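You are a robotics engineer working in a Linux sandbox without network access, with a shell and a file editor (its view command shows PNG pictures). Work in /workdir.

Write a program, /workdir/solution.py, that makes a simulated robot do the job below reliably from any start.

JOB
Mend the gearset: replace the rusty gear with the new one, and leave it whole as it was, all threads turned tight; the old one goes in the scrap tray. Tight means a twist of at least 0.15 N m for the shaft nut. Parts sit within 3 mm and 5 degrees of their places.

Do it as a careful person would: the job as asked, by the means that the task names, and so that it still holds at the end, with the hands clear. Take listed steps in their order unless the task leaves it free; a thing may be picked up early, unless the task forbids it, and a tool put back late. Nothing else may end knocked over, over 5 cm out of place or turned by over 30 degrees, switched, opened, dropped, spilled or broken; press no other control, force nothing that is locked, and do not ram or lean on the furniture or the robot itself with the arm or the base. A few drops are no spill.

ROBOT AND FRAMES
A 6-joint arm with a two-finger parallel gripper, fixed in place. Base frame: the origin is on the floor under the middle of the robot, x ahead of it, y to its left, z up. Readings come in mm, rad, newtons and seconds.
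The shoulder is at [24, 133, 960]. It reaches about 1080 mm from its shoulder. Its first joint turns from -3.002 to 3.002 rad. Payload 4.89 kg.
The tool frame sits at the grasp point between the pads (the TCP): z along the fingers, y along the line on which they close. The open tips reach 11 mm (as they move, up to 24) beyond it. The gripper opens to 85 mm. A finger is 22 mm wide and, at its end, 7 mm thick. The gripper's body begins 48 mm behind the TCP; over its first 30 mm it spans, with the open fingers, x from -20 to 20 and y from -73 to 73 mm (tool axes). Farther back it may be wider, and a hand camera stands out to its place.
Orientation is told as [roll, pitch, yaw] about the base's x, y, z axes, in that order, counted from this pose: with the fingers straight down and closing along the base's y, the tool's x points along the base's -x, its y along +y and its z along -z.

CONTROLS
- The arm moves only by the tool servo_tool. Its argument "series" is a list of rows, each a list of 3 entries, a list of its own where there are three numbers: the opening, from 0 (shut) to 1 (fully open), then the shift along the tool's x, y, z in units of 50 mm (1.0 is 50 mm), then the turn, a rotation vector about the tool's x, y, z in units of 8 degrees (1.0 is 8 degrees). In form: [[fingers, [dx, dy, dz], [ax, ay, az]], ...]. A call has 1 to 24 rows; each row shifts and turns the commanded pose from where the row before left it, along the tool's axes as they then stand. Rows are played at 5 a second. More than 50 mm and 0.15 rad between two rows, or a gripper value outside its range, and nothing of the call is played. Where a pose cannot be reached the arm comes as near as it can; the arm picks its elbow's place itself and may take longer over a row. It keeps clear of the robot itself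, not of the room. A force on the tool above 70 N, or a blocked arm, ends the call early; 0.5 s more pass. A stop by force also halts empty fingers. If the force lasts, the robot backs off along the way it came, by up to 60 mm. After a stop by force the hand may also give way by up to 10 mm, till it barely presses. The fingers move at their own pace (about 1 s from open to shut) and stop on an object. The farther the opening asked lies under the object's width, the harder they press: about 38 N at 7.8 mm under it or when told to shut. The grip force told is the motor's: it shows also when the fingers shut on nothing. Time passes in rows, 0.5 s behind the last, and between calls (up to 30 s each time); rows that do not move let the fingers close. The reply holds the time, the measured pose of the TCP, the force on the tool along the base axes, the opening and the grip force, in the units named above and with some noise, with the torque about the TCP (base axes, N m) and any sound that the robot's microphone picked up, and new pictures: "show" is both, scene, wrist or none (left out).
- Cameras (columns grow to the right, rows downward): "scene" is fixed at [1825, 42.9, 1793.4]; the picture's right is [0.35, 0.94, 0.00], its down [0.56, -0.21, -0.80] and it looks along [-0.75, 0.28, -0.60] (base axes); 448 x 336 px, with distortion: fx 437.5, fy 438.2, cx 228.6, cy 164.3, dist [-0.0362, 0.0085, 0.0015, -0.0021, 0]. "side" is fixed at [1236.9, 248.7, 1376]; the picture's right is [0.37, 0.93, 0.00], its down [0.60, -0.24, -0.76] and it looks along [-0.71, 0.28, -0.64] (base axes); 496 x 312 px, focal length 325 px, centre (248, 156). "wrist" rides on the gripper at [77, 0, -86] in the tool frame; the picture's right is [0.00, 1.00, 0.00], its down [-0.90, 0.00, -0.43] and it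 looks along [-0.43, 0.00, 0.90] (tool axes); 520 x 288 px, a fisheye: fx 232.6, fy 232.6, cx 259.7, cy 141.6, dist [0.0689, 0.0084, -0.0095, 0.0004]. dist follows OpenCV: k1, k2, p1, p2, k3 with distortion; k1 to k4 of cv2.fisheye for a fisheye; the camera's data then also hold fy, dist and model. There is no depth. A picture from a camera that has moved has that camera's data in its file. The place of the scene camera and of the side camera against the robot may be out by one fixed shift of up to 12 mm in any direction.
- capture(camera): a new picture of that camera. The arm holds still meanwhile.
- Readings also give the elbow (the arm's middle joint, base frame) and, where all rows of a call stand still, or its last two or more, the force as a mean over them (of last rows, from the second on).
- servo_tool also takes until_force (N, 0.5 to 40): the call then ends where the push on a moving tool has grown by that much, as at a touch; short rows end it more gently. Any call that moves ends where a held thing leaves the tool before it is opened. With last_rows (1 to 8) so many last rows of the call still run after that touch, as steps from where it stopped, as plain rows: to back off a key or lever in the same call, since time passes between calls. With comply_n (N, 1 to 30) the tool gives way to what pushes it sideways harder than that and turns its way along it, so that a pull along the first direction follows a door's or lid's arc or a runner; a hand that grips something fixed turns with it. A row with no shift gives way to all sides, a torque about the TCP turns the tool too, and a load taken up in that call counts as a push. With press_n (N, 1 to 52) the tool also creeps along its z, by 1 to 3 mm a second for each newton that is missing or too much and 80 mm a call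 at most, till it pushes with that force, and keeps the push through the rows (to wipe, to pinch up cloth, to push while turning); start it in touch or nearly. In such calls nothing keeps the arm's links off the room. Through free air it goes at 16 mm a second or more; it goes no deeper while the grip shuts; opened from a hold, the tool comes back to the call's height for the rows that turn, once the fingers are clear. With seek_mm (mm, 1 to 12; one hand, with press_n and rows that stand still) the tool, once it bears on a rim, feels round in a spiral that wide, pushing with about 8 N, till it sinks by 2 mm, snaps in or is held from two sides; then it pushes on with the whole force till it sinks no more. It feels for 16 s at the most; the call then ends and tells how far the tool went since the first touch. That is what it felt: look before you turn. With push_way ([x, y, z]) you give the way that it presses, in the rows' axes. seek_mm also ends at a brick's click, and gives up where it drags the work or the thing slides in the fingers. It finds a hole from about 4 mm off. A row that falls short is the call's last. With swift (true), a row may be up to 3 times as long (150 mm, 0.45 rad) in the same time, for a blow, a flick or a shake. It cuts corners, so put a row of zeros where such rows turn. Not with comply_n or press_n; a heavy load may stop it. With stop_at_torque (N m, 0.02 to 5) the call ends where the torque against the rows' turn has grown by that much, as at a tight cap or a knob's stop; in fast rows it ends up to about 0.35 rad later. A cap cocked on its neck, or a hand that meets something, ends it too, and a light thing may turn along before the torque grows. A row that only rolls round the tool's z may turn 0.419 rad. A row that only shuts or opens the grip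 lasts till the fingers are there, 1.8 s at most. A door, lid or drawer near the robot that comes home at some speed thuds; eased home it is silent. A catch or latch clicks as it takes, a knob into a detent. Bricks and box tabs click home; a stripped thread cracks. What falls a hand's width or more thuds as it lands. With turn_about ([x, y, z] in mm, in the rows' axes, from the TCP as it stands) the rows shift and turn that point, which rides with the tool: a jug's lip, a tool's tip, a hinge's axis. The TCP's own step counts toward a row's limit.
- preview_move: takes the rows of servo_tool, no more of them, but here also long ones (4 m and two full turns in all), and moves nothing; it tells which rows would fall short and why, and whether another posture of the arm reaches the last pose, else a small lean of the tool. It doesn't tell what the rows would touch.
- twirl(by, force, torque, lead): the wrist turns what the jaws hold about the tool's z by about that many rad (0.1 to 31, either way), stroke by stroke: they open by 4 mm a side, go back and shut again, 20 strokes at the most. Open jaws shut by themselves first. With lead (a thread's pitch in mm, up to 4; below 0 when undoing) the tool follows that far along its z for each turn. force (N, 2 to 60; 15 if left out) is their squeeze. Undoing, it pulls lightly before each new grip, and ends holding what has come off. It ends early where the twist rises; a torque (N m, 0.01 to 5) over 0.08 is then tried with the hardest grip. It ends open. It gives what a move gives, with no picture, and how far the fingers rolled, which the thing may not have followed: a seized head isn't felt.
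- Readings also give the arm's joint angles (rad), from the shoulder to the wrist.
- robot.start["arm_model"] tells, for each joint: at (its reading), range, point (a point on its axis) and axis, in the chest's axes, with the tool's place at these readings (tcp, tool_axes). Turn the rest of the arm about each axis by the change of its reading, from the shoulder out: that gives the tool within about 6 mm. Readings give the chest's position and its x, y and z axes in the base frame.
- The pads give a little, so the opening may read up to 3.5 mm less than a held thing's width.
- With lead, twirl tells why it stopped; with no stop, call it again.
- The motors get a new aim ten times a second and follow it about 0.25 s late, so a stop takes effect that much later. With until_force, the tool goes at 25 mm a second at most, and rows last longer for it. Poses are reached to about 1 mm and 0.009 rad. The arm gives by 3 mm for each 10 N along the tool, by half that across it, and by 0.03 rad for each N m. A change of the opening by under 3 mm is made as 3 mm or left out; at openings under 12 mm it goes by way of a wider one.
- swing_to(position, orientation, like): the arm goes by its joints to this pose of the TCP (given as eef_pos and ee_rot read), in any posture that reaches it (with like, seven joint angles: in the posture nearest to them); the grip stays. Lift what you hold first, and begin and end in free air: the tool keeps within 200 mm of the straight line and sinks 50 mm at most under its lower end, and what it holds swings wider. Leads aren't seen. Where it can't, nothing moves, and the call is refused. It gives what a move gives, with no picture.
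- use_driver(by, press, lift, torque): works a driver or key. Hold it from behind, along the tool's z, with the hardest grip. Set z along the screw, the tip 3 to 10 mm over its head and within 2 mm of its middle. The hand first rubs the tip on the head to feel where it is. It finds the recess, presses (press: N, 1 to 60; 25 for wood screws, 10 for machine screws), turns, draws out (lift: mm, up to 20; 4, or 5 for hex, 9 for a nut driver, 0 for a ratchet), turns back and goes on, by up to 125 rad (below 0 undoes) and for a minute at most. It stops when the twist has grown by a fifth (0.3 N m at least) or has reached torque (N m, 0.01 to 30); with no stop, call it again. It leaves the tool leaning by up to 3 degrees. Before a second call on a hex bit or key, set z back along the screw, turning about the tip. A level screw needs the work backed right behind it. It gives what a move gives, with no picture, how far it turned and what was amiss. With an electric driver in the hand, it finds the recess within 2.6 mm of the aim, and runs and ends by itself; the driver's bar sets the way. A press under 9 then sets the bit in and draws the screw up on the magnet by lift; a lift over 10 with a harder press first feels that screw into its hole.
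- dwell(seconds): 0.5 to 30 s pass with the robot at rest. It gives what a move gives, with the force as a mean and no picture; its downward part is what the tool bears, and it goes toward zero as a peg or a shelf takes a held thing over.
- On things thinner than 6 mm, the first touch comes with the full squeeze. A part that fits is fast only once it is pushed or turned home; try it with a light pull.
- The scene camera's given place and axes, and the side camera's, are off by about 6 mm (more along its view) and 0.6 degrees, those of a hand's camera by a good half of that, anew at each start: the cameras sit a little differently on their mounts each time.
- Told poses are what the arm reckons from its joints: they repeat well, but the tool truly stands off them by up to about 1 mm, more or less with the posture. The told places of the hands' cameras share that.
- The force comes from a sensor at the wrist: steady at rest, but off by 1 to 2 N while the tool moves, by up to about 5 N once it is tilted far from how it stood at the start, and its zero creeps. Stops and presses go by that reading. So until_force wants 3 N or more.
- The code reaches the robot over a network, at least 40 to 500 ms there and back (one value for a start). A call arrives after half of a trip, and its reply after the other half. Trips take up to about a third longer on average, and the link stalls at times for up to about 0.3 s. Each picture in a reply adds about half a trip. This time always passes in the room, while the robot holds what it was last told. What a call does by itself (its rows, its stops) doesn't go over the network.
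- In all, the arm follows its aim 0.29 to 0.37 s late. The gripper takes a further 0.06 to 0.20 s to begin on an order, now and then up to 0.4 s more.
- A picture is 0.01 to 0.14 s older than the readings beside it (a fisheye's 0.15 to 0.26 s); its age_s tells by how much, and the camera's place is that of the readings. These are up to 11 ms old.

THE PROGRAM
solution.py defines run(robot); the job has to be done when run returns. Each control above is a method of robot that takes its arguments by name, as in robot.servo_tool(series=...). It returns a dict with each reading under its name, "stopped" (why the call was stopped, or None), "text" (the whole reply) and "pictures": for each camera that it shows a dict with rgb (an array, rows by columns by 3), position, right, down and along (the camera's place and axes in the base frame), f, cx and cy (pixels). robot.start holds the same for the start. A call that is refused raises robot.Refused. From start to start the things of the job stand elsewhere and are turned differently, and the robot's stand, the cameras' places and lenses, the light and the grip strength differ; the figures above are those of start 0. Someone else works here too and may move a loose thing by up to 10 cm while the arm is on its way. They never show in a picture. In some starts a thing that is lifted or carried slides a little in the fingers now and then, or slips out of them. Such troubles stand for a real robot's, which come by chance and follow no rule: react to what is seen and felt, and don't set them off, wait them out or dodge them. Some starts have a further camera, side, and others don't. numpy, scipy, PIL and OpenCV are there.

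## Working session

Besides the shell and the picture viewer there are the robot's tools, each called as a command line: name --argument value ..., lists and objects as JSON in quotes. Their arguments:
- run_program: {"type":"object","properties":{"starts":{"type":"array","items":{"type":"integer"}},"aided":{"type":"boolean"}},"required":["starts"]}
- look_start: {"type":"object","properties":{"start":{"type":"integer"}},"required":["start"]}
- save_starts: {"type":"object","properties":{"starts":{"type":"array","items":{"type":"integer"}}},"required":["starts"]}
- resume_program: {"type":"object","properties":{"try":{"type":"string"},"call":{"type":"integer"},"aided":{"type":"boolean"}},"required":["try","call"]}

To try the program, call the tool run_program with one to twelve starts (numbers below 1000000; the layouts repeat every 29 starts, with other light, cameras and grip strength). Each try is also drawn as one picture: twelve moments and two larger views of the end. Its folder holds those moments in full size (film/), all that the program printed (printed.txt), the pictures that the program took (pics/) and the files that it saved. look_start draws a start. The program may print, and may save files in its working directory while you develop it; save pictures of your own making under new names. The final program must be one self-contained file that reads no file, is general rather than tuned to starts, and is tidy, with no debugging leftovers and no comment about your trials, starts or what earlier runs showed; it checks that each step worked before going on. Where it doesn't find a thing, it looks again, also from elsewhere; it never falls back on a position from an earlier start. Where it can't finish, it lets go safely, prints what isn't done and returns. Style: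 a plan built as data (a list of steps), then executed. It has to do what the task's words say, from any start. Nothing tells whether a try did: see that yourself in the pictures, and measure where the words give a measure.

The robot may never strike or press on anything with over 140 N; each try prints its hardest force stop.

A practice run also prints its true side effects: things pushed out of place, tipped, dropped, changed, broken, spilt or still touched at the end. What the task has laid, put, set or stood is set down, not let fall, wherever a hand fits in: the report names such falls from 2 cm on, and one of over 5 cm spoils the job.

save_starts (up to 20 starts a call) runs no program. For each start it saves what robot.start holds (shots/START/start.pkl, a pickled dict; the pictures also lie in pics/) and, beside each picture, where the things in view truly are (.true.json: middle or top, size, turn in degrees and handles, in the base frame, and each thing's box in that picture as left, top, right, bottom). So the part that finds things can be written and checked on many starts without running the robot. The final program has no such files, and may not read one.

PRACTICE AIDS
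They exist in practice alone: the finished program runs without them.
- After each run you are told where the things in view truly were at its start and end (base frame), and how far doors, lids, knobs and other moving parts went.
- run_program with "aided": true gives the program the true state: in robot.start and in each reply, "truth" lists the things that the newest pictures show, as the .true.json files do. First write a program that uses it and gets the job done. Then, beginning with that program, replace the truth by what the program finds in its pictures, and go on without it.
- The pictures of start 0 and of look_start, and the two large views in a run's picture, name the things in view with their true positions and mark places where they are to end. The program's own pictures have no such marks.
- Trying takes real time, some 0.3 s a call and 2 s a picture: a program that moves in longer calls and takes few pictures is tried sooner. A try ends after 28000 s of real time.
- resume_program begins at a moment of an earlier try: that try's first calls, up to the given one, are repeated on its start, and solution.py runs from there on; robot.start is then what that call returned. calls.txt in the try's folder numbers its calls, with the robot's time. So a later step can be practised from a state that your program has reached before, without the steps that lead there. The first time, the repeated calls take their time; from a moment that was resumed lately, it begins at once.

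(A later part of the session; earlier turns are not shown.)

View /workdir/v/all_scene0.png

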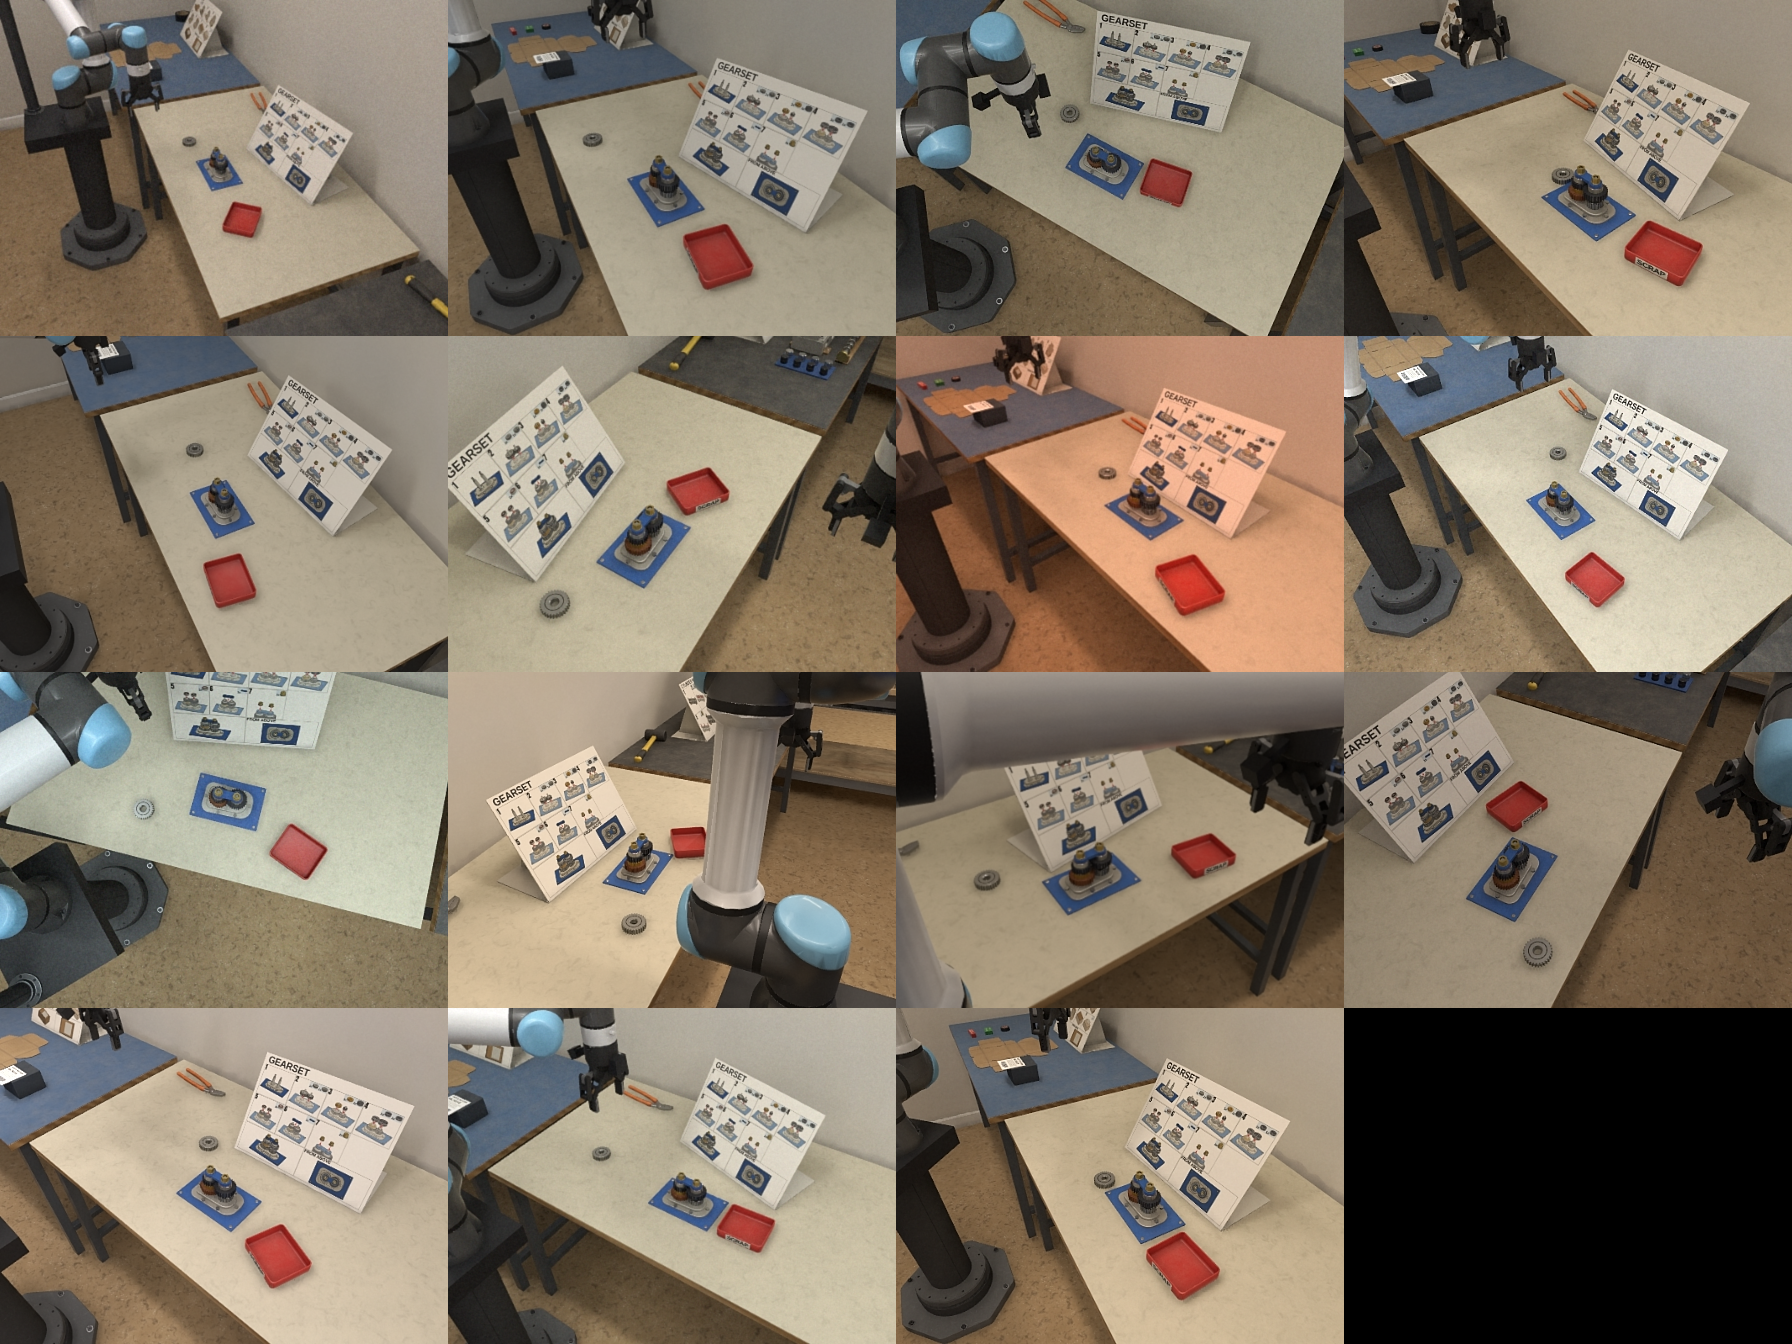

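View /workdir/v/all_wrist0.png

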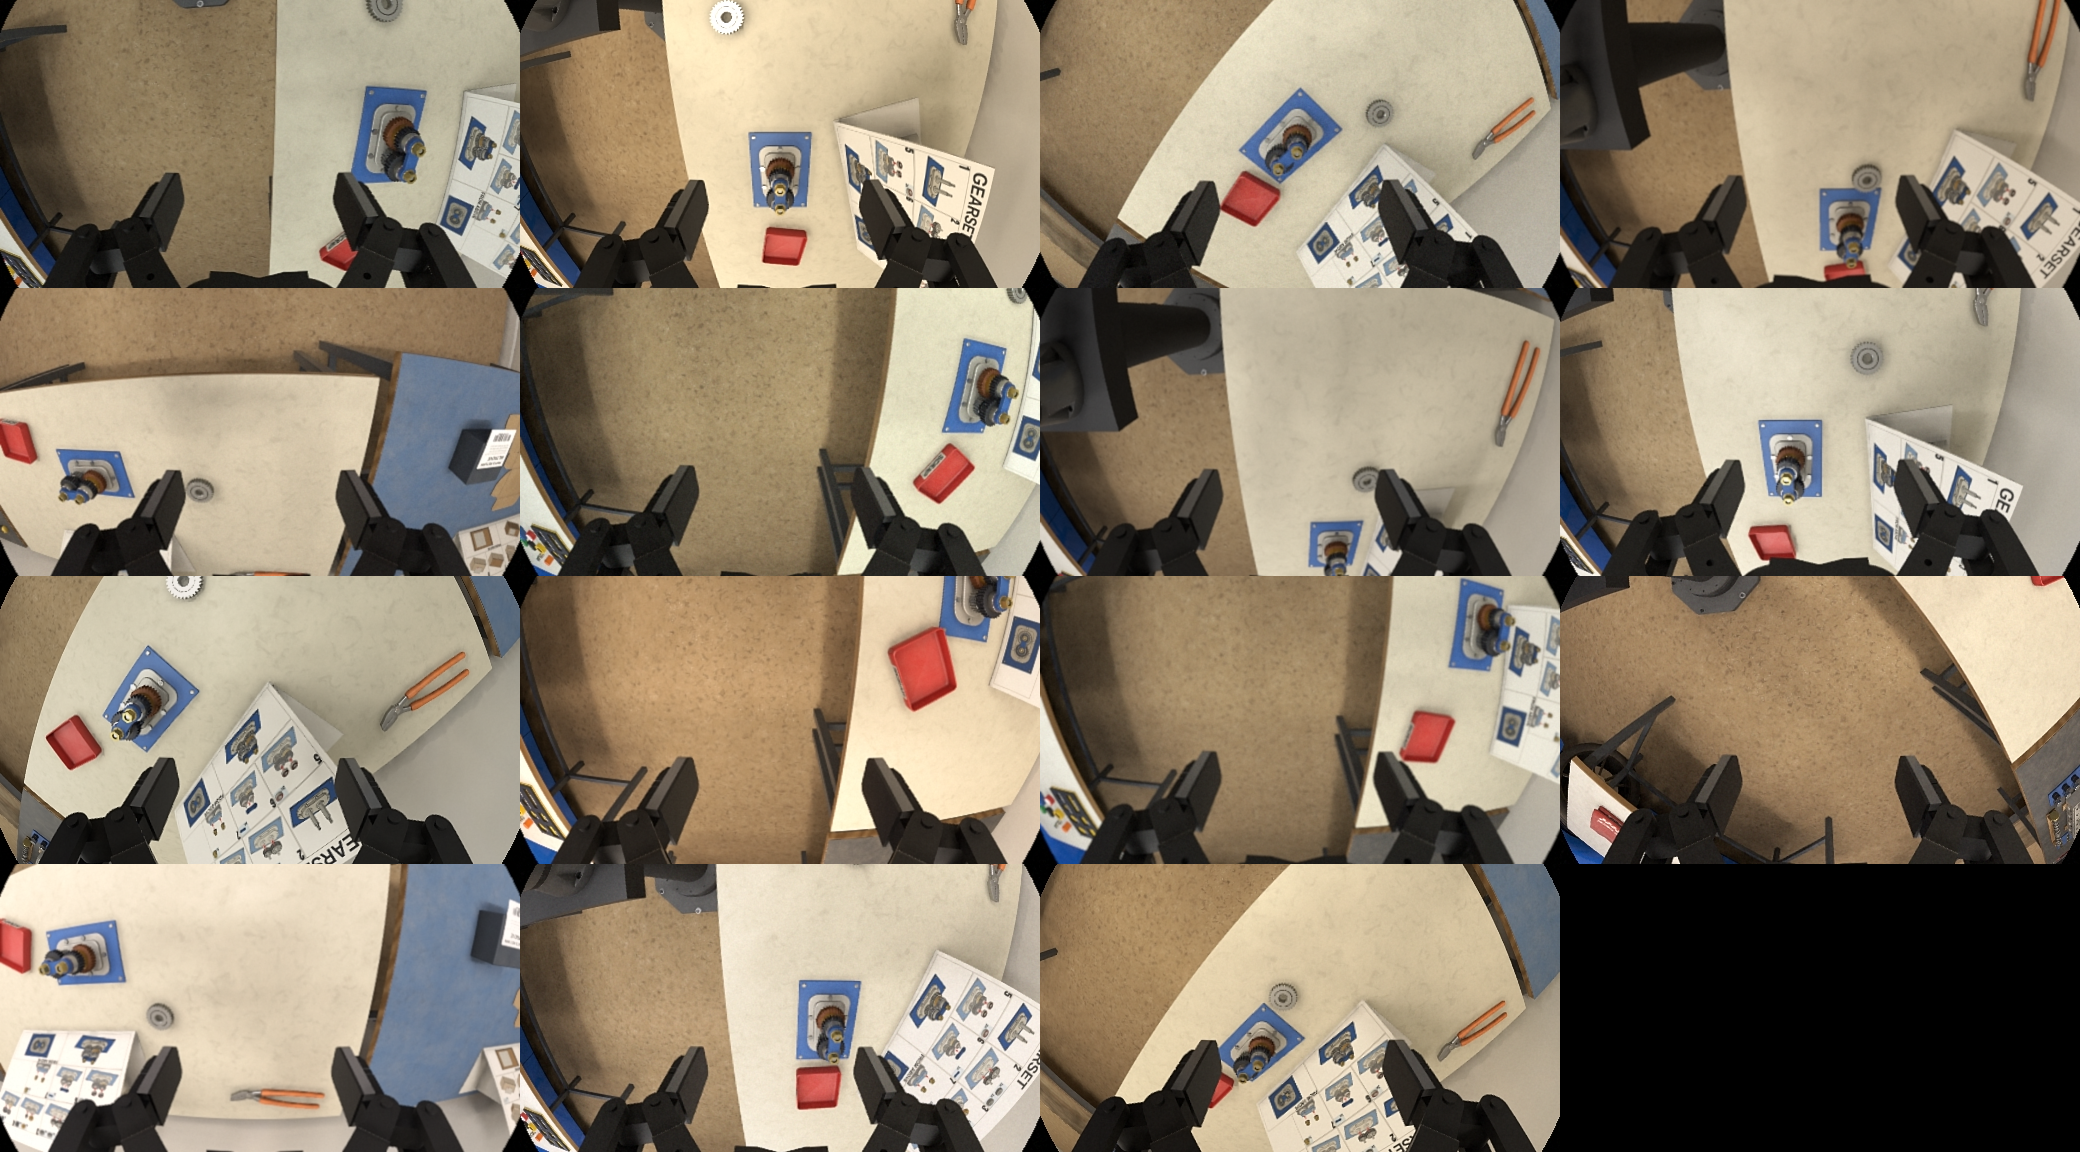

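View /workdir/v/all_scene1.png

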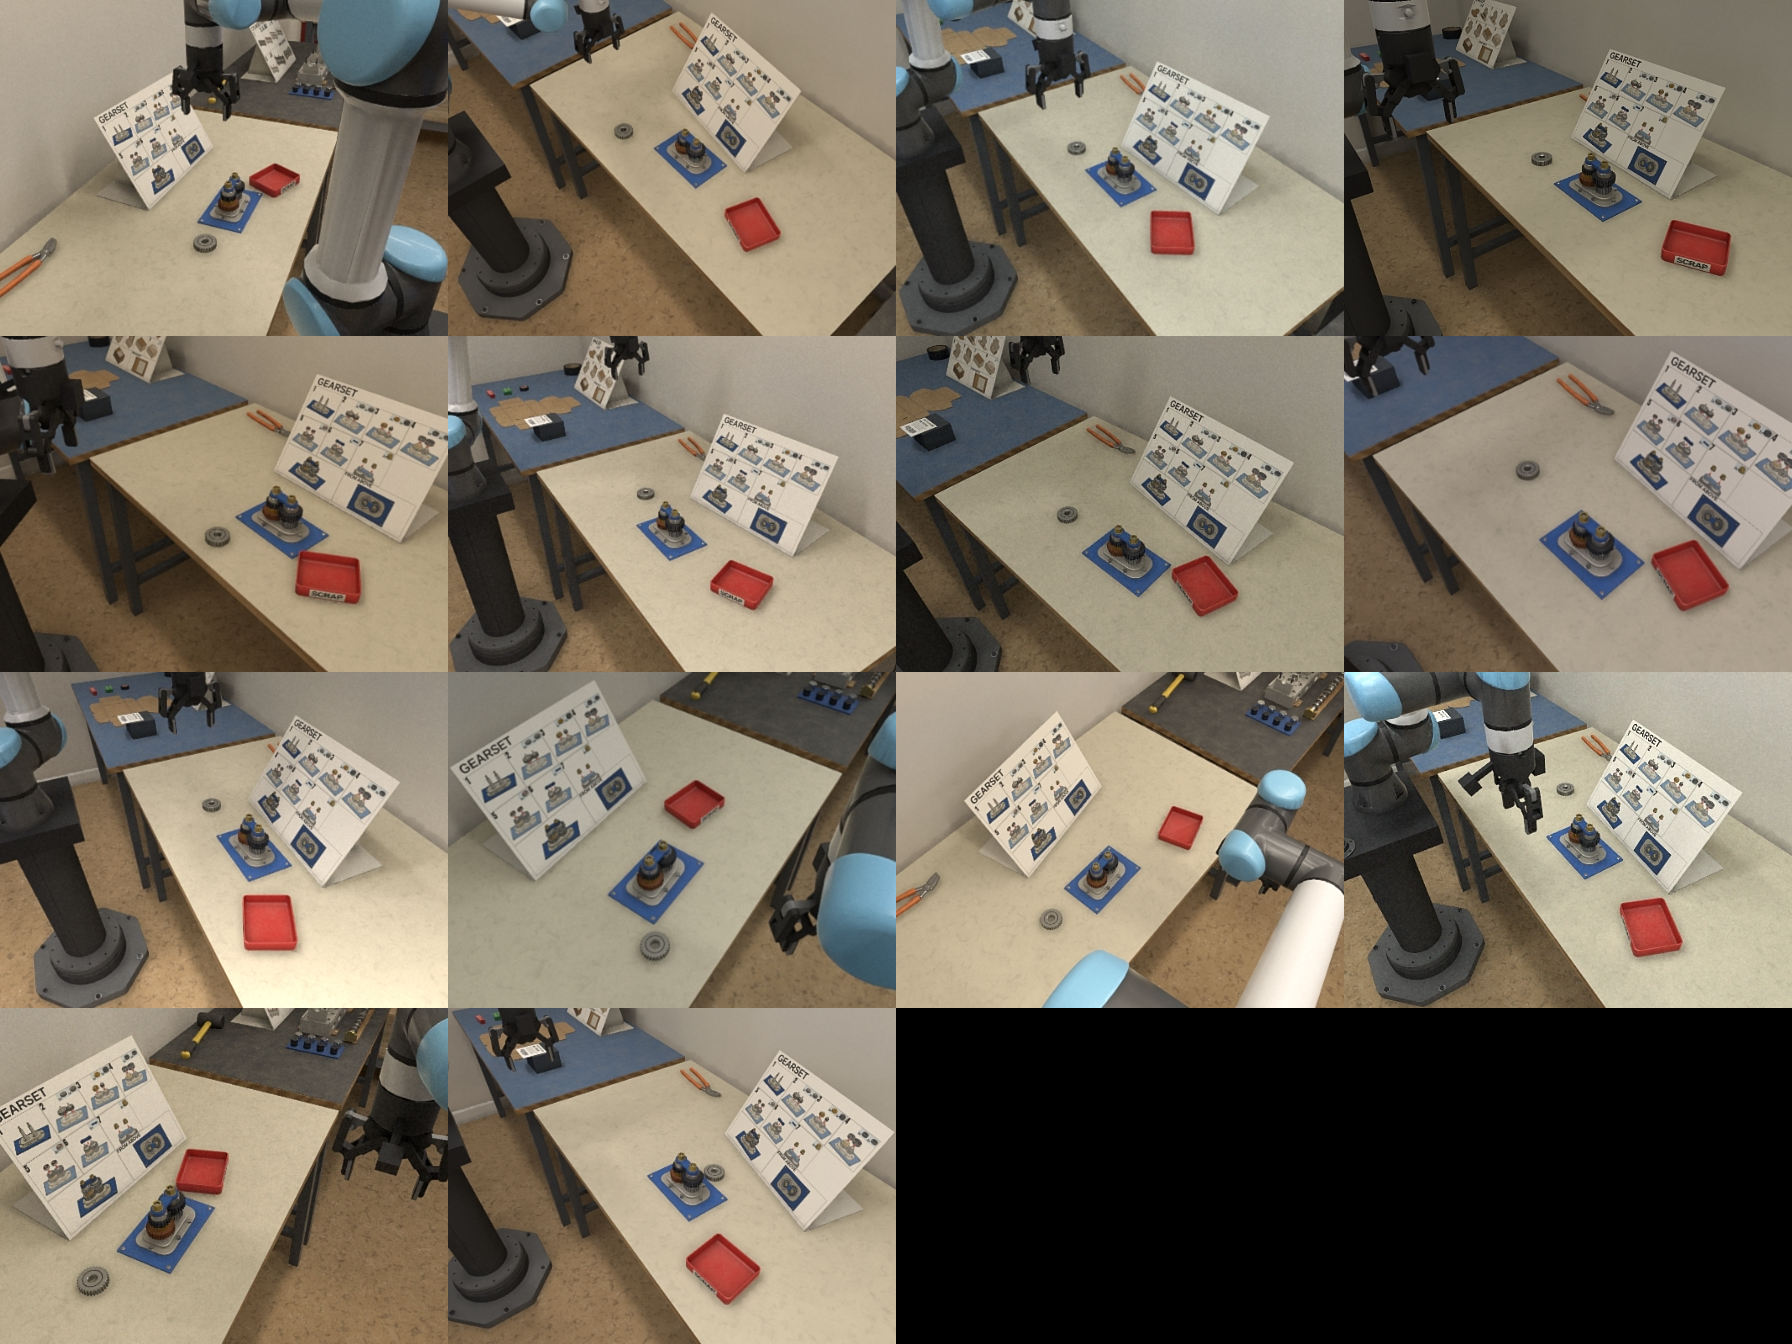

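```bash
cd /workdir; cat > solution.py <<'E'
import numpy as np, pickle
from scipy.spatial.transform import Rotation as Rot
R0=np.diag([-1.,1.,-1.])
class Arm:
    def __init__(s,robot):
        s.r=robot; s.last=robot.start; s.p,s.R=s.pose(); s.g=1.0
    def pose(s):
        return np.array(s.last['eef_pos']),Rot.from_euler('xyz',s.last['ee_rot']).as_matrix()@R0
    def go(s,p,R,g=None,show='none',**k):
        if g is not None: s.g=g
        p0,Ra=s.pose()
        rv=Rot.from_matrix(Ra.T@R).as_rotvec()
        n=int(max(1,np.ceil(np.linalg.norm(p-p0)/40),np.ceil(np.linalg.norm(rv)/0.14)))
        rows=[];Rc=Ra
        for i in range(n):
            rows.append([s.g,list(Rc.T@(p-p0)/n/50),list(rv/n/np.radians(8))]); Rc=Rc@Rot.from_rotvec(rv/n).as_matrix()
        rows+= [[s.g,[0,0,0],[0,0,0]]]*2
        for i in range(0,len(rows),24):
            s.last=s.r.servo_tool(series=rows[i:i+24],show=show if i+24>=len(rows) else 'none',**k)
        print('go',np.round(p,1),'->',s.last['eef_pos'],s.last['ee_rot'],s.last['stopped'],s.last['t'])
        return s.last
def ori(yaw,pitch=0,roll=0):
    return Rot.from_euler('xyz',[roll,pitch,yaw]).as_matrix()@R0
def run(robot):
    print(robot.start['truth'])
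    a=Arm(robot)
    G=np.array([540,490,0.])
    out=[]
    def shot(cam,yaw,pitch):
        R=ori(yaw,pitch)
        p=np.array(cam)-R@np.array([77,0,-86.])
        r=a.go(p,R,show='wrist'); out.append(r)
        return r
    r=shot(G+[-50,0,1000],0,0); print(r['text']); print(r.keys())
    shot(G+[-25,0,935],0,0)
    shot(G+[-75,0,935],0,0)
    shot(G+[0,-60,935],np.pi/2,0)
    shot(G+[0,-130,935],np.pi/2,0)
    shot(G+[0,-170,880],np.pi/2,-0.4)
    shot(G+[0,-170,830],np.pi/2,-0.7)
    shot(G+[0,-170,1000],np.pi/2,0)
    shot(G+[0,0,1060],np.pi/2,-0.3)
    shot([301-30,440,1000],0,0)
    shot([301-30,440,850],0,0)
    pickle.dump(out,open('out.pkl','wb'))
E
```

```text
(no output)
```

run_program --starts '[0]' --aided true

```text
start 0: the program ran to its end; ended at 25 s after 11 calls; force stops 0; side effects: none; picture: runs/003_start0/film.png
truly, at the start (base frame, mm): small silver gear middle [565.0, 490.0, 753.0], turned 0.0 degrees; new gear middle [301.0, 440.0, 728.0], turned 82.0 degrees; brass synchro ring middle [515.0, 490.0, 767.0], turned 0.0 degrees; large black gear middle [565.0, 490.0, 781.0], turned 0.0 degrees; small black gear middle [515.0, 490.0, 781.0], turned 0.0 degrees; ball bearing middle [515.0, 490.0, 795.0], turned 0.0 degrees; ball bearing middle [565.0, 490.0, 795.0], turned 0.0 degrees; bridge plate middle [540.0, 490.0, 805.0], turned 0.0 degrees; shaft nut middle [515.0, 490.0, 816.0], turned 0.0 degrees; shaft nut middle [565.0, 490.0, 816.0], turned 0.0 degrees; rusty gear middle [515.0, 490.0, 753.0], turned 0.0 degrees; scrap top [833.0, 472.0, 724.0], turned -38.0 degrees
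truly, at the end (base frame, mm): small silver gear middle [565.0, 490.0, 753.0], turned 0.0 degrees; new gear middle [301.0, 440.0, 728.0], turned 82.0 degrees; large black gear middle [565.0, 490.0, 781.0], turned 0.0 degrees; small black gear middle [515.0, 490.0, 781.0], turned 0.0 degrees; ball bearing middle [565.0, 490.0, 795.0], turned 0.0 degrees; bridge plate middle [540.0, 490.0, 805.0], turned 0.0 degrees; shaft nut middle [515.0, 490.0, 816.0], turned 0.0 degrees; shaft nut middle [565.0, 490.0, 816.0], turned 0.0 degrees; rusty gear middle [515.0, 490.0, 753.0], turned 0.0 degrees; scrap top [833.0, 472.0, 724.0], turned -38.0 degrees; gearset leaflet middle [620.0, 790.0, 853.0], turned 11.0 degrees
, 16.0], 'yaw': 0.0, 'tilt': 0, 'foot_top_z': [773.0, 789.0]}, {'name': 'ball bearing', 'centre': [515.0, 490.0, 795.0], 'size': [35.0, 35.0, 12.0], 'yaw': 0.0, 'tilt': 0, 'foot_top_z': [789.0, 801.0]}, {'name': 'ball bearing', 'centre': [565.0, 490.0, 795.0], 'size': [35.0, 35.0, 12.0], 'yaw': 0.0, 'tilt': 0, 'foot_top_z': [789.0, 801.0]}, {'name': 'bridge plate', 'centre': [540.0, 490.0, 805.0], 'size': [80.0, 30.0, 9.0], 'yaw': 0.0, 'tilt': 0, 'foot_top_z': [801.0, 810.0]}, {'name': 'shaft nut', 'centre': [515.0, 490.0, 816.0], 'size': [22.0, 20.0, 13.0], 'yaw': 0.0, 'tilt': 0, 'foot_top_z': [810.0, 823.0]}, {'name': 'shaft nut', 'centre': [565.0, 490.0, 816.0], 'size': [22.0, 20.0, 13.0], 'yaw': 0.0, 'tilt': 0, 'foot_top_z': [810.0, 823.0]}, {'name': 'rusty gear', 'centre': [515.0, 490.0, 753.0], 'size': [57.0, 57.0, 16.0], 'yaw': 0.0, 'tilt': 0, 'foot_top_z': [745.0, 761.0]}, {'name': 'scrap', 'top': [833.0, 472.0, 724.0], 'size': [124.0, 104.0], 'yaw': -38.0}]
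go [567. 490. 914.] -> [566.5, 490.2, 913.9] [0.002, 0.0, 0.0] None 2.7
t: 2.7
eef_pos: [566.5, 490.2, 913.9]
ee_rot: [0.002, 0.0, 0.0]
force: [-0.1, -0.1, 0.2]
mean force: [0.22, 0.65, 0.18]
ft_torque: [0.01, -0.01, 0.0]
opening: 85.1
grip_force: 0.1
joint angles: [0.578, 0.581, 0.0, 1.407, 1.99, 1.569, 0.576]
elbow: [252.1, 132.9, 1315.1]
joints allow a turn about the tool's z of: [2.443, -3.491]
chest position: [0.0, -0.1, 960.0]
chest axes: [[1.0, 0.0, 0.0], [0.0, 1.0, 0.0], [0.0, 0.0, 1.0]]
dict_keys(['stopped', 'text', 't', 'eef_pos', 'ee_rot', 'force', 'mean force', 'ft_torque', 'opening', 'grip_force', 'joint angles', 'elbow', "joints allow a turn about the tool's z of", 'chest position', 'chest axes', 'truth', 'pictures'])
go [592. 490. 849.] -> [591.4, 489.4, 849.0] [0.002, 0.0, 0.0] None 4.3
go [542. 490. 849.] -> [542.3, 489.8, 849.1] [-0.005, 0.002, 0.0] None 5.8
go [540. 507. 849.] -> [540.1, 506.9, 849.3] [-0.005, 0.002, 1.571] None 9.4
go [540. 437. 849.] -> [540.1, 437.3, 848.6] [0.003, -0.002, 1.571] None 11.0
go [540.  424.4 830.8] -> [540.6, 424.5, 830.5] [-0.002, -0.403, 1.572] None 12.7
go [540.  434.3 813.8] -> [539.3, 434.0, 814.2] [0.003, -0.702, 1.569] None 14.5
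go [540. 397. 914.] -> [540.3, 397.6, 913.9] [0.0, 0.002, 1.567] None 16.9
go [ 540.   589.  1000.6] -> [538.7, 589.1, 1000.2] [0.0, -0.297, 1.573] None 19.2
go [348. 440. 914.] -> [348.8, 440.2, 913.2] [0.002, 0.0, 0.005] None 22.8
go [348. 440. 764.] -> [348.3, 439.8, 764.1] [-0.004, 0.003, -0.003] None 24.7
```

```bash
cd /workdir; ls runs/003_start0 runs/003_start0/*/; cat runs/003_start0/calls.txt | cut -c1-200; cat > mont.py <<'E'
import sys,glob
from PIL import Image, ImageDraw
def mont(files,out,cols=2,scale=2,crop=None):
    ims=[Image.open(f).convert('RGB') for f in files]
    if crop: ims=[i.crop(crop) for i in ims]
    ims=[i.resize((int(i.width*scale),int(i.height*scale)),Image.LANCZOS) for i in ims]
    w=max(i.width for i in ims);h=max(i.height for i in ims)
    M=Image.new('RGB',(w*cols,h*((len(ims)+cols-1)//cols)))
    for i,im in enumerate(ims):
        ImageDraw.Draw(im).text((3,3),files[i].split('/')[-1],fill=(255,255,0))
        M.paste(im,((i%cols)*w,(i//cols)*h))
    M.save(out)
if __name__=='__main__':
    out=sys.argv[1];cols=int(sys.argv[2]);sc=float(sys.argv[3]);crop=None if sys.argv[4]=='-' else tuple(map(int,sys.argv[4].split(',')))
    mont(sys.argv[5:],out,cols,sc,crop)
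E
python3 mont.py v/a.png 3 2 100,0,420,288 $(ls runs/003_start0/pics/*wrist.png | tail -11 | head -9)
```

```text
runs/003_start0:
calls.txt
film
film.png
out.pkl
pics
printed.txt
solution.py

runs/003_start0/film/:
00_0s.png
01_0s.png
02_6s.png
03_6s.png
04_11s.png
05_11s.png
06_17s.png
07_17s.png
08_23s.png
09_23s.png
10_25s.png
11_25s.png

runs/003_start0/pics/:
000_scene.json
000_scene.png
000_side.json
000_side.png
000_wrist.json
000_wrist.png
001_wrist.json
001_wrist.png
002_wrist.json
002_wrist.png
003_wrist.json
003_wrist.png
005_wrist.json
005_wrist.png
006_wrist.json
006_wrist.png
008_wrist.json
008_wrist.png
009_wrist.json
009_wrist.png
010_wrist.json
010_wrist.png
012_wrist.json
012_wrist.png
013_wrist.json
013_wrist.png
015_wrist.json
015_wrist.png
1 2.7 s servo_tool
2 4.3 s servo_tool
3 5.8 s servo_tool
4 9.4 s servo_tool
5 11.0 s servo_tool
6 12.7 s servo_tool
7 14.5 s servo_tool
8 16.9 s servo_tool
9 19.2 s servo_tool
10 22.8 s servo_tool
11 24.7 s servo_tool
```

View /workdir/v/a.png

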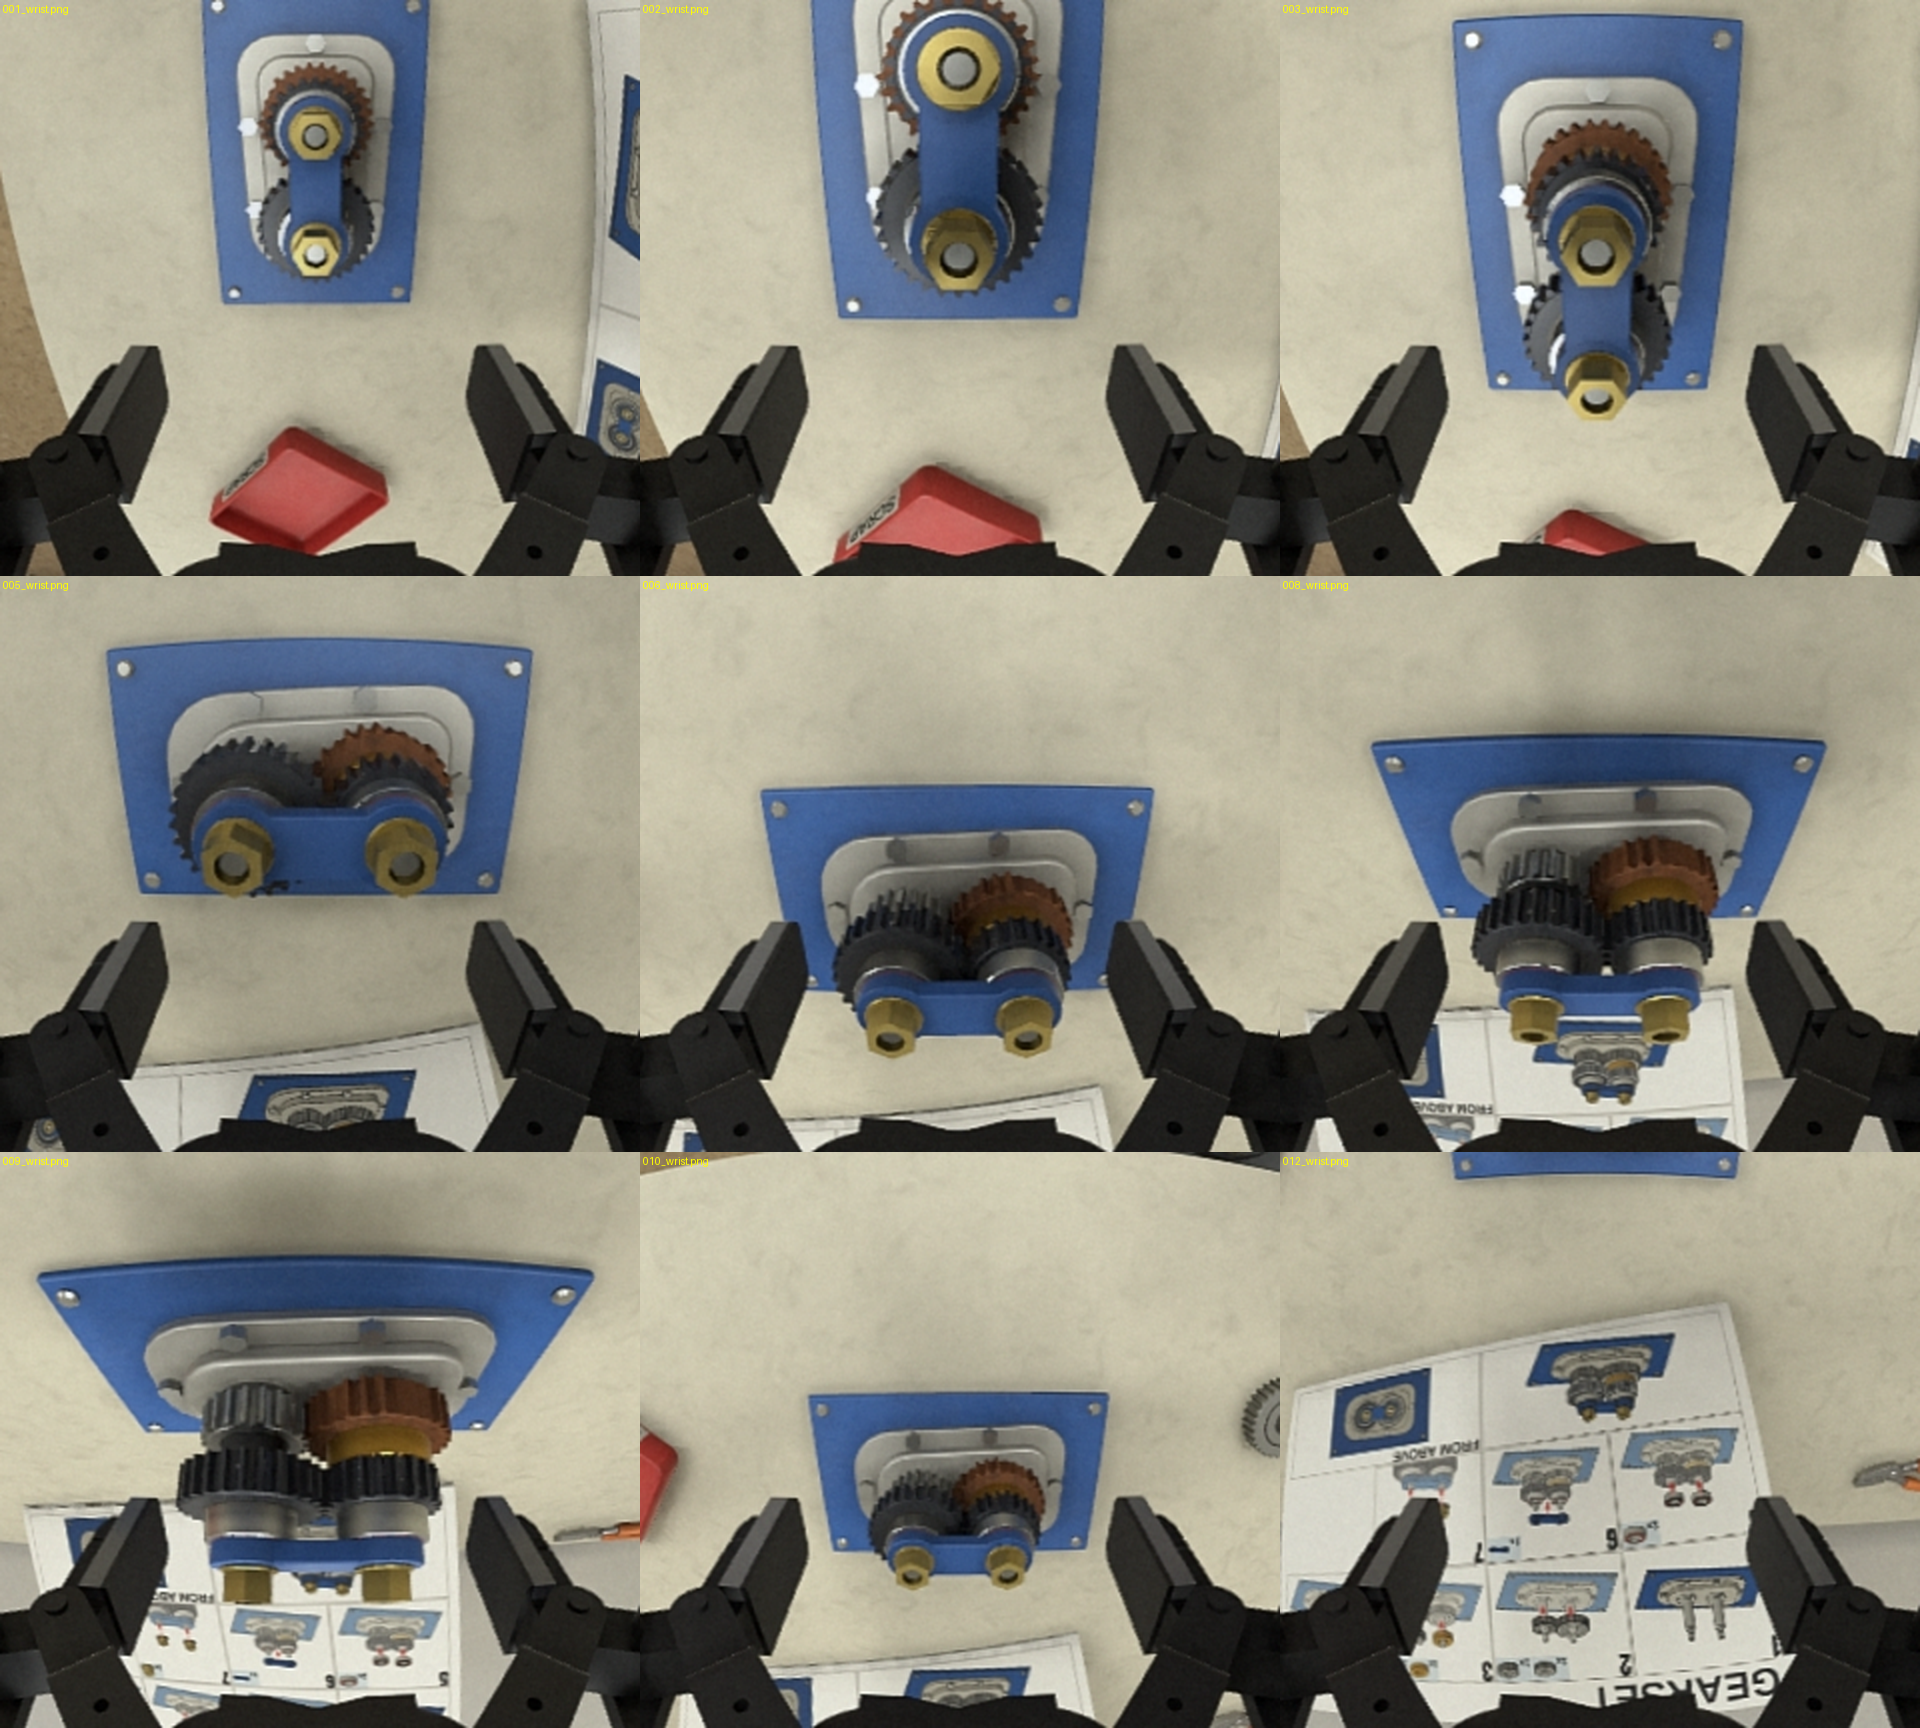

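```bash
cd /workdir; python3 -c "
from PIL import Image
a=Image.open('runs/003_start0/pics/012_wrist.png').rotate(180).crop((80,0,440,220)).resize((1440,880),Image.LANCZOS)
b=Image.open('runs/003_start0/pics/015_wrist.png').crop((180,30,340,190)).resize((720,720),Image.LANCZOS)
c=Image.open('runs/003_start0/pics/009_wrist.png').rotate(180).crop((180,50,340,210)).resize((720,720),Image.LANCZOS)
M=Image.new('RGB',(1440,1600));M.paste(a,(0,0));M.paste(b,(0,880));M.paste(c,(720,880));M.save('v/a.png')"
```

```text
(no output)
```

View /workdir/v/a.png

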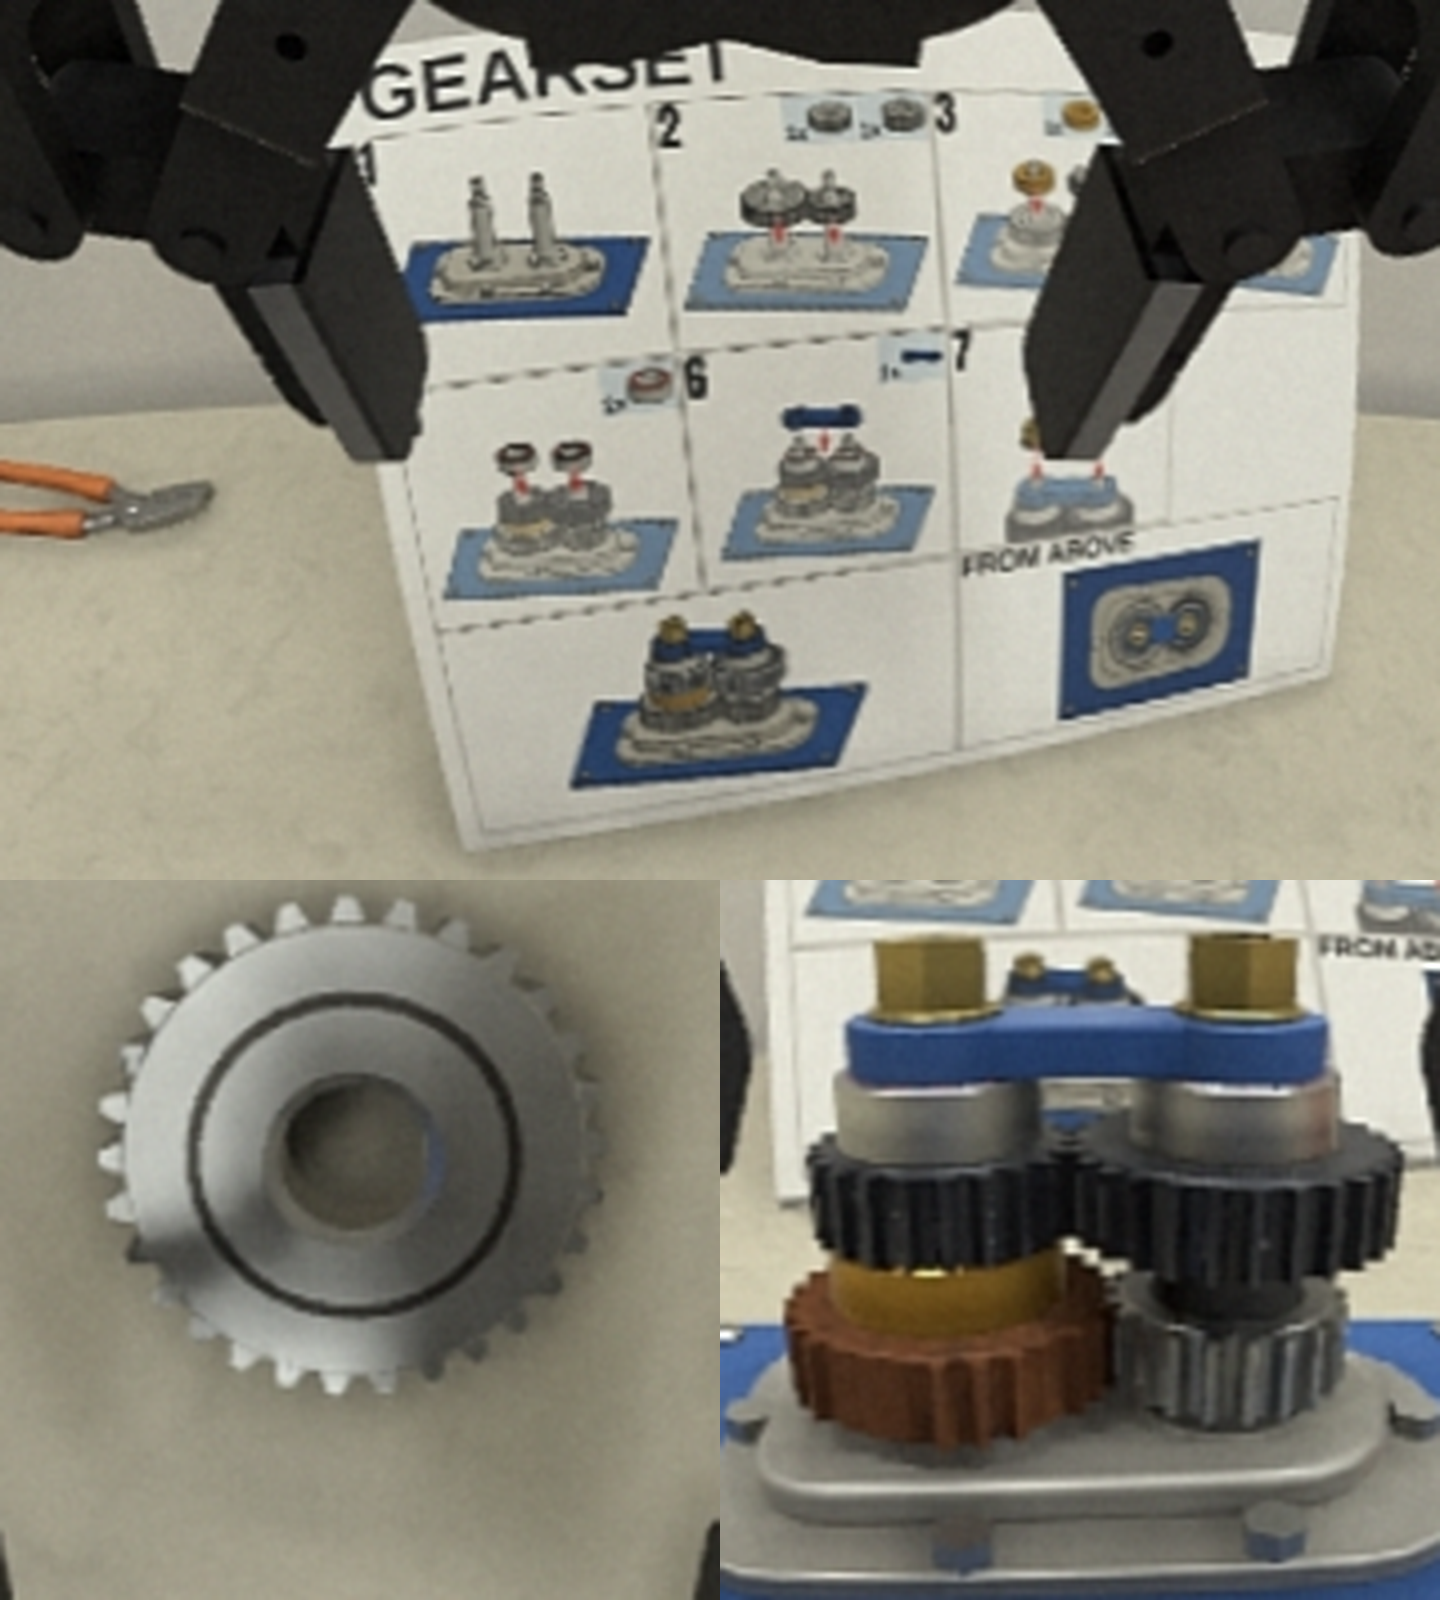

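```bash
cd /workdir; cat > lib0.py <<'E'
import numpy as np, pickle
from scipy.spatial.transform import Rotation as Rot
R0=np.diag([-1.,1.,-1.])
Z=[0,0,0]
class Arm:
    def __init__(s,robot):
        s.r=robot; s.last=robot.start; s.g=min(1,robot.start['opening']/85); s.out=[]
    def pose(s):
        return np.array(s.last['eef_pos']),Rot.from_euler('xyz',s.last['ee_rot']).as_matrix()@R0
    def rep(s,tag,r):
        s.last=r; s.out.append((tag,r))
        print(tag,'| t',r['t'],r['eef_pos'],r['ee_rot'],'F',r.get('mean force',r['force']),'T',r['ft_torque'],'op',r['opening'],r['grip_force'],r['stopped'] or '')
        ex=[l for l in r['text'].split('\n') if l.split(':')[0] not in ('t','eef_pos','ee_rot','force','mean force','ft_torque','opening','grip_force','joint angles','elbow','chest position','chest axes',"joints allow a turn about the tool's z of")]
        if ex: print('    >>',ex)
        return r
    def go(s,p,R=None,g=None,show='none',step=40,hold=2,**k):
        if g is not None: s.g=g/85
        p0,Ra=s.pose(); p=np.array(p,float)
        if R is None: R=Ra
        rv=Rot.from_matrix(Ra.T@R).as_rotvec()
        n=int(max(1,np.ceil(np.linalg.norm(p-p0)/step),np.ceil(np.linalg.norm(rv)/0.14)))
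        rows=[];Rc=Ra
        for i in range(n):
            rows.append([s.g,list(Rc.T@(p-p0)/n/50),list(rv/n/np.radians(8))]); Rc=Rc@Rot.from_rotvec(rv/n).as_matrix()
        rows+= [[s.g,Z,Z]]*hold
        for i in range(0,len(rows),24):
            r=s.r.servo_tool(series=rows[i:i+24],show=show if i+24>=len(rows) else 'none',**k)
            if r['stopped']: break
        return s.rep('go %s'%np.round(p,1).tolist(),r)
    def grip(s,g,show='none'):
        s.g=g/85
        return s.rep('grip %g'%g,s.r.servo_tool(series=[[s.g,Z,Z]]*3,show=show))
def ori(yaw,pitch=0,roll=0):
    return Rot.from_euler('xyz',[roll,pitch,yaw]).as_matrix()@R0
def truth(r,names=None):
    for t in r.get('truth',[]):
        if names is None or any(n in t['name'] for n in names): print('      true',t['name'],t.get('centre'),t.get('yaw'),t.get('tilt'))
E
cat lib0.py > solution.py; cat >> solution.py <<'E'
def run(robot):
    a=Arm(robot); R=ori(0)
    a.go([500,350,900],R)
    for i in range(3): a.rep('zero',robot.servo_tool(series=[[1,Z,Z]]*2))
    for i in range(4): a.rep('x+0.2',robot.servo_tool(series=[[1,[-0.2/50,0,0],Z],[1,Z,Z]]))
    for i in range(4): a.rep('x-0.2',robot.servo_tool(series=[[1,[0.2/50,0,0],Z],[1,Z,Z]]))
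    for i in range(3):
        a.rep('y+20',robot.servo_tool(series=[[1,[0,0.4,0],Z],[1,Z,Z]]))
        a.rep('y-20',robot.servo_tool(series=[[1,[0,-0.4,0],Z],[1,Z,Z]]))
    for i in range(4): a.go([500,350,900],R)
    for g in (85,65,55,42,34,20,0):
        a.go([500,350,755],R,g=g,hold=5)
        a.go([500,350,725],R,step=2,until_force=4)
        a.rep('dw',robot.dwell(seconds=0.5))
    a.go([500,350,900],R,g=40)
    a.go([515,490,880],R)
    a.go([515,490,837],R); a.go([515,490,837],R,show='both')
    truth(a.last,['nut'])
    for i in range(3):
        r=a.rep('twirl',robot.twirl(by=-6.28,force=30,lead=-1.5))
        r=a.rep('cap',robot.capture(camera='wrist')); truth(r,['nut'])
    pickle.dump(a.out,open('out.pkl','wb'))
E
```

```text
(no output)
```

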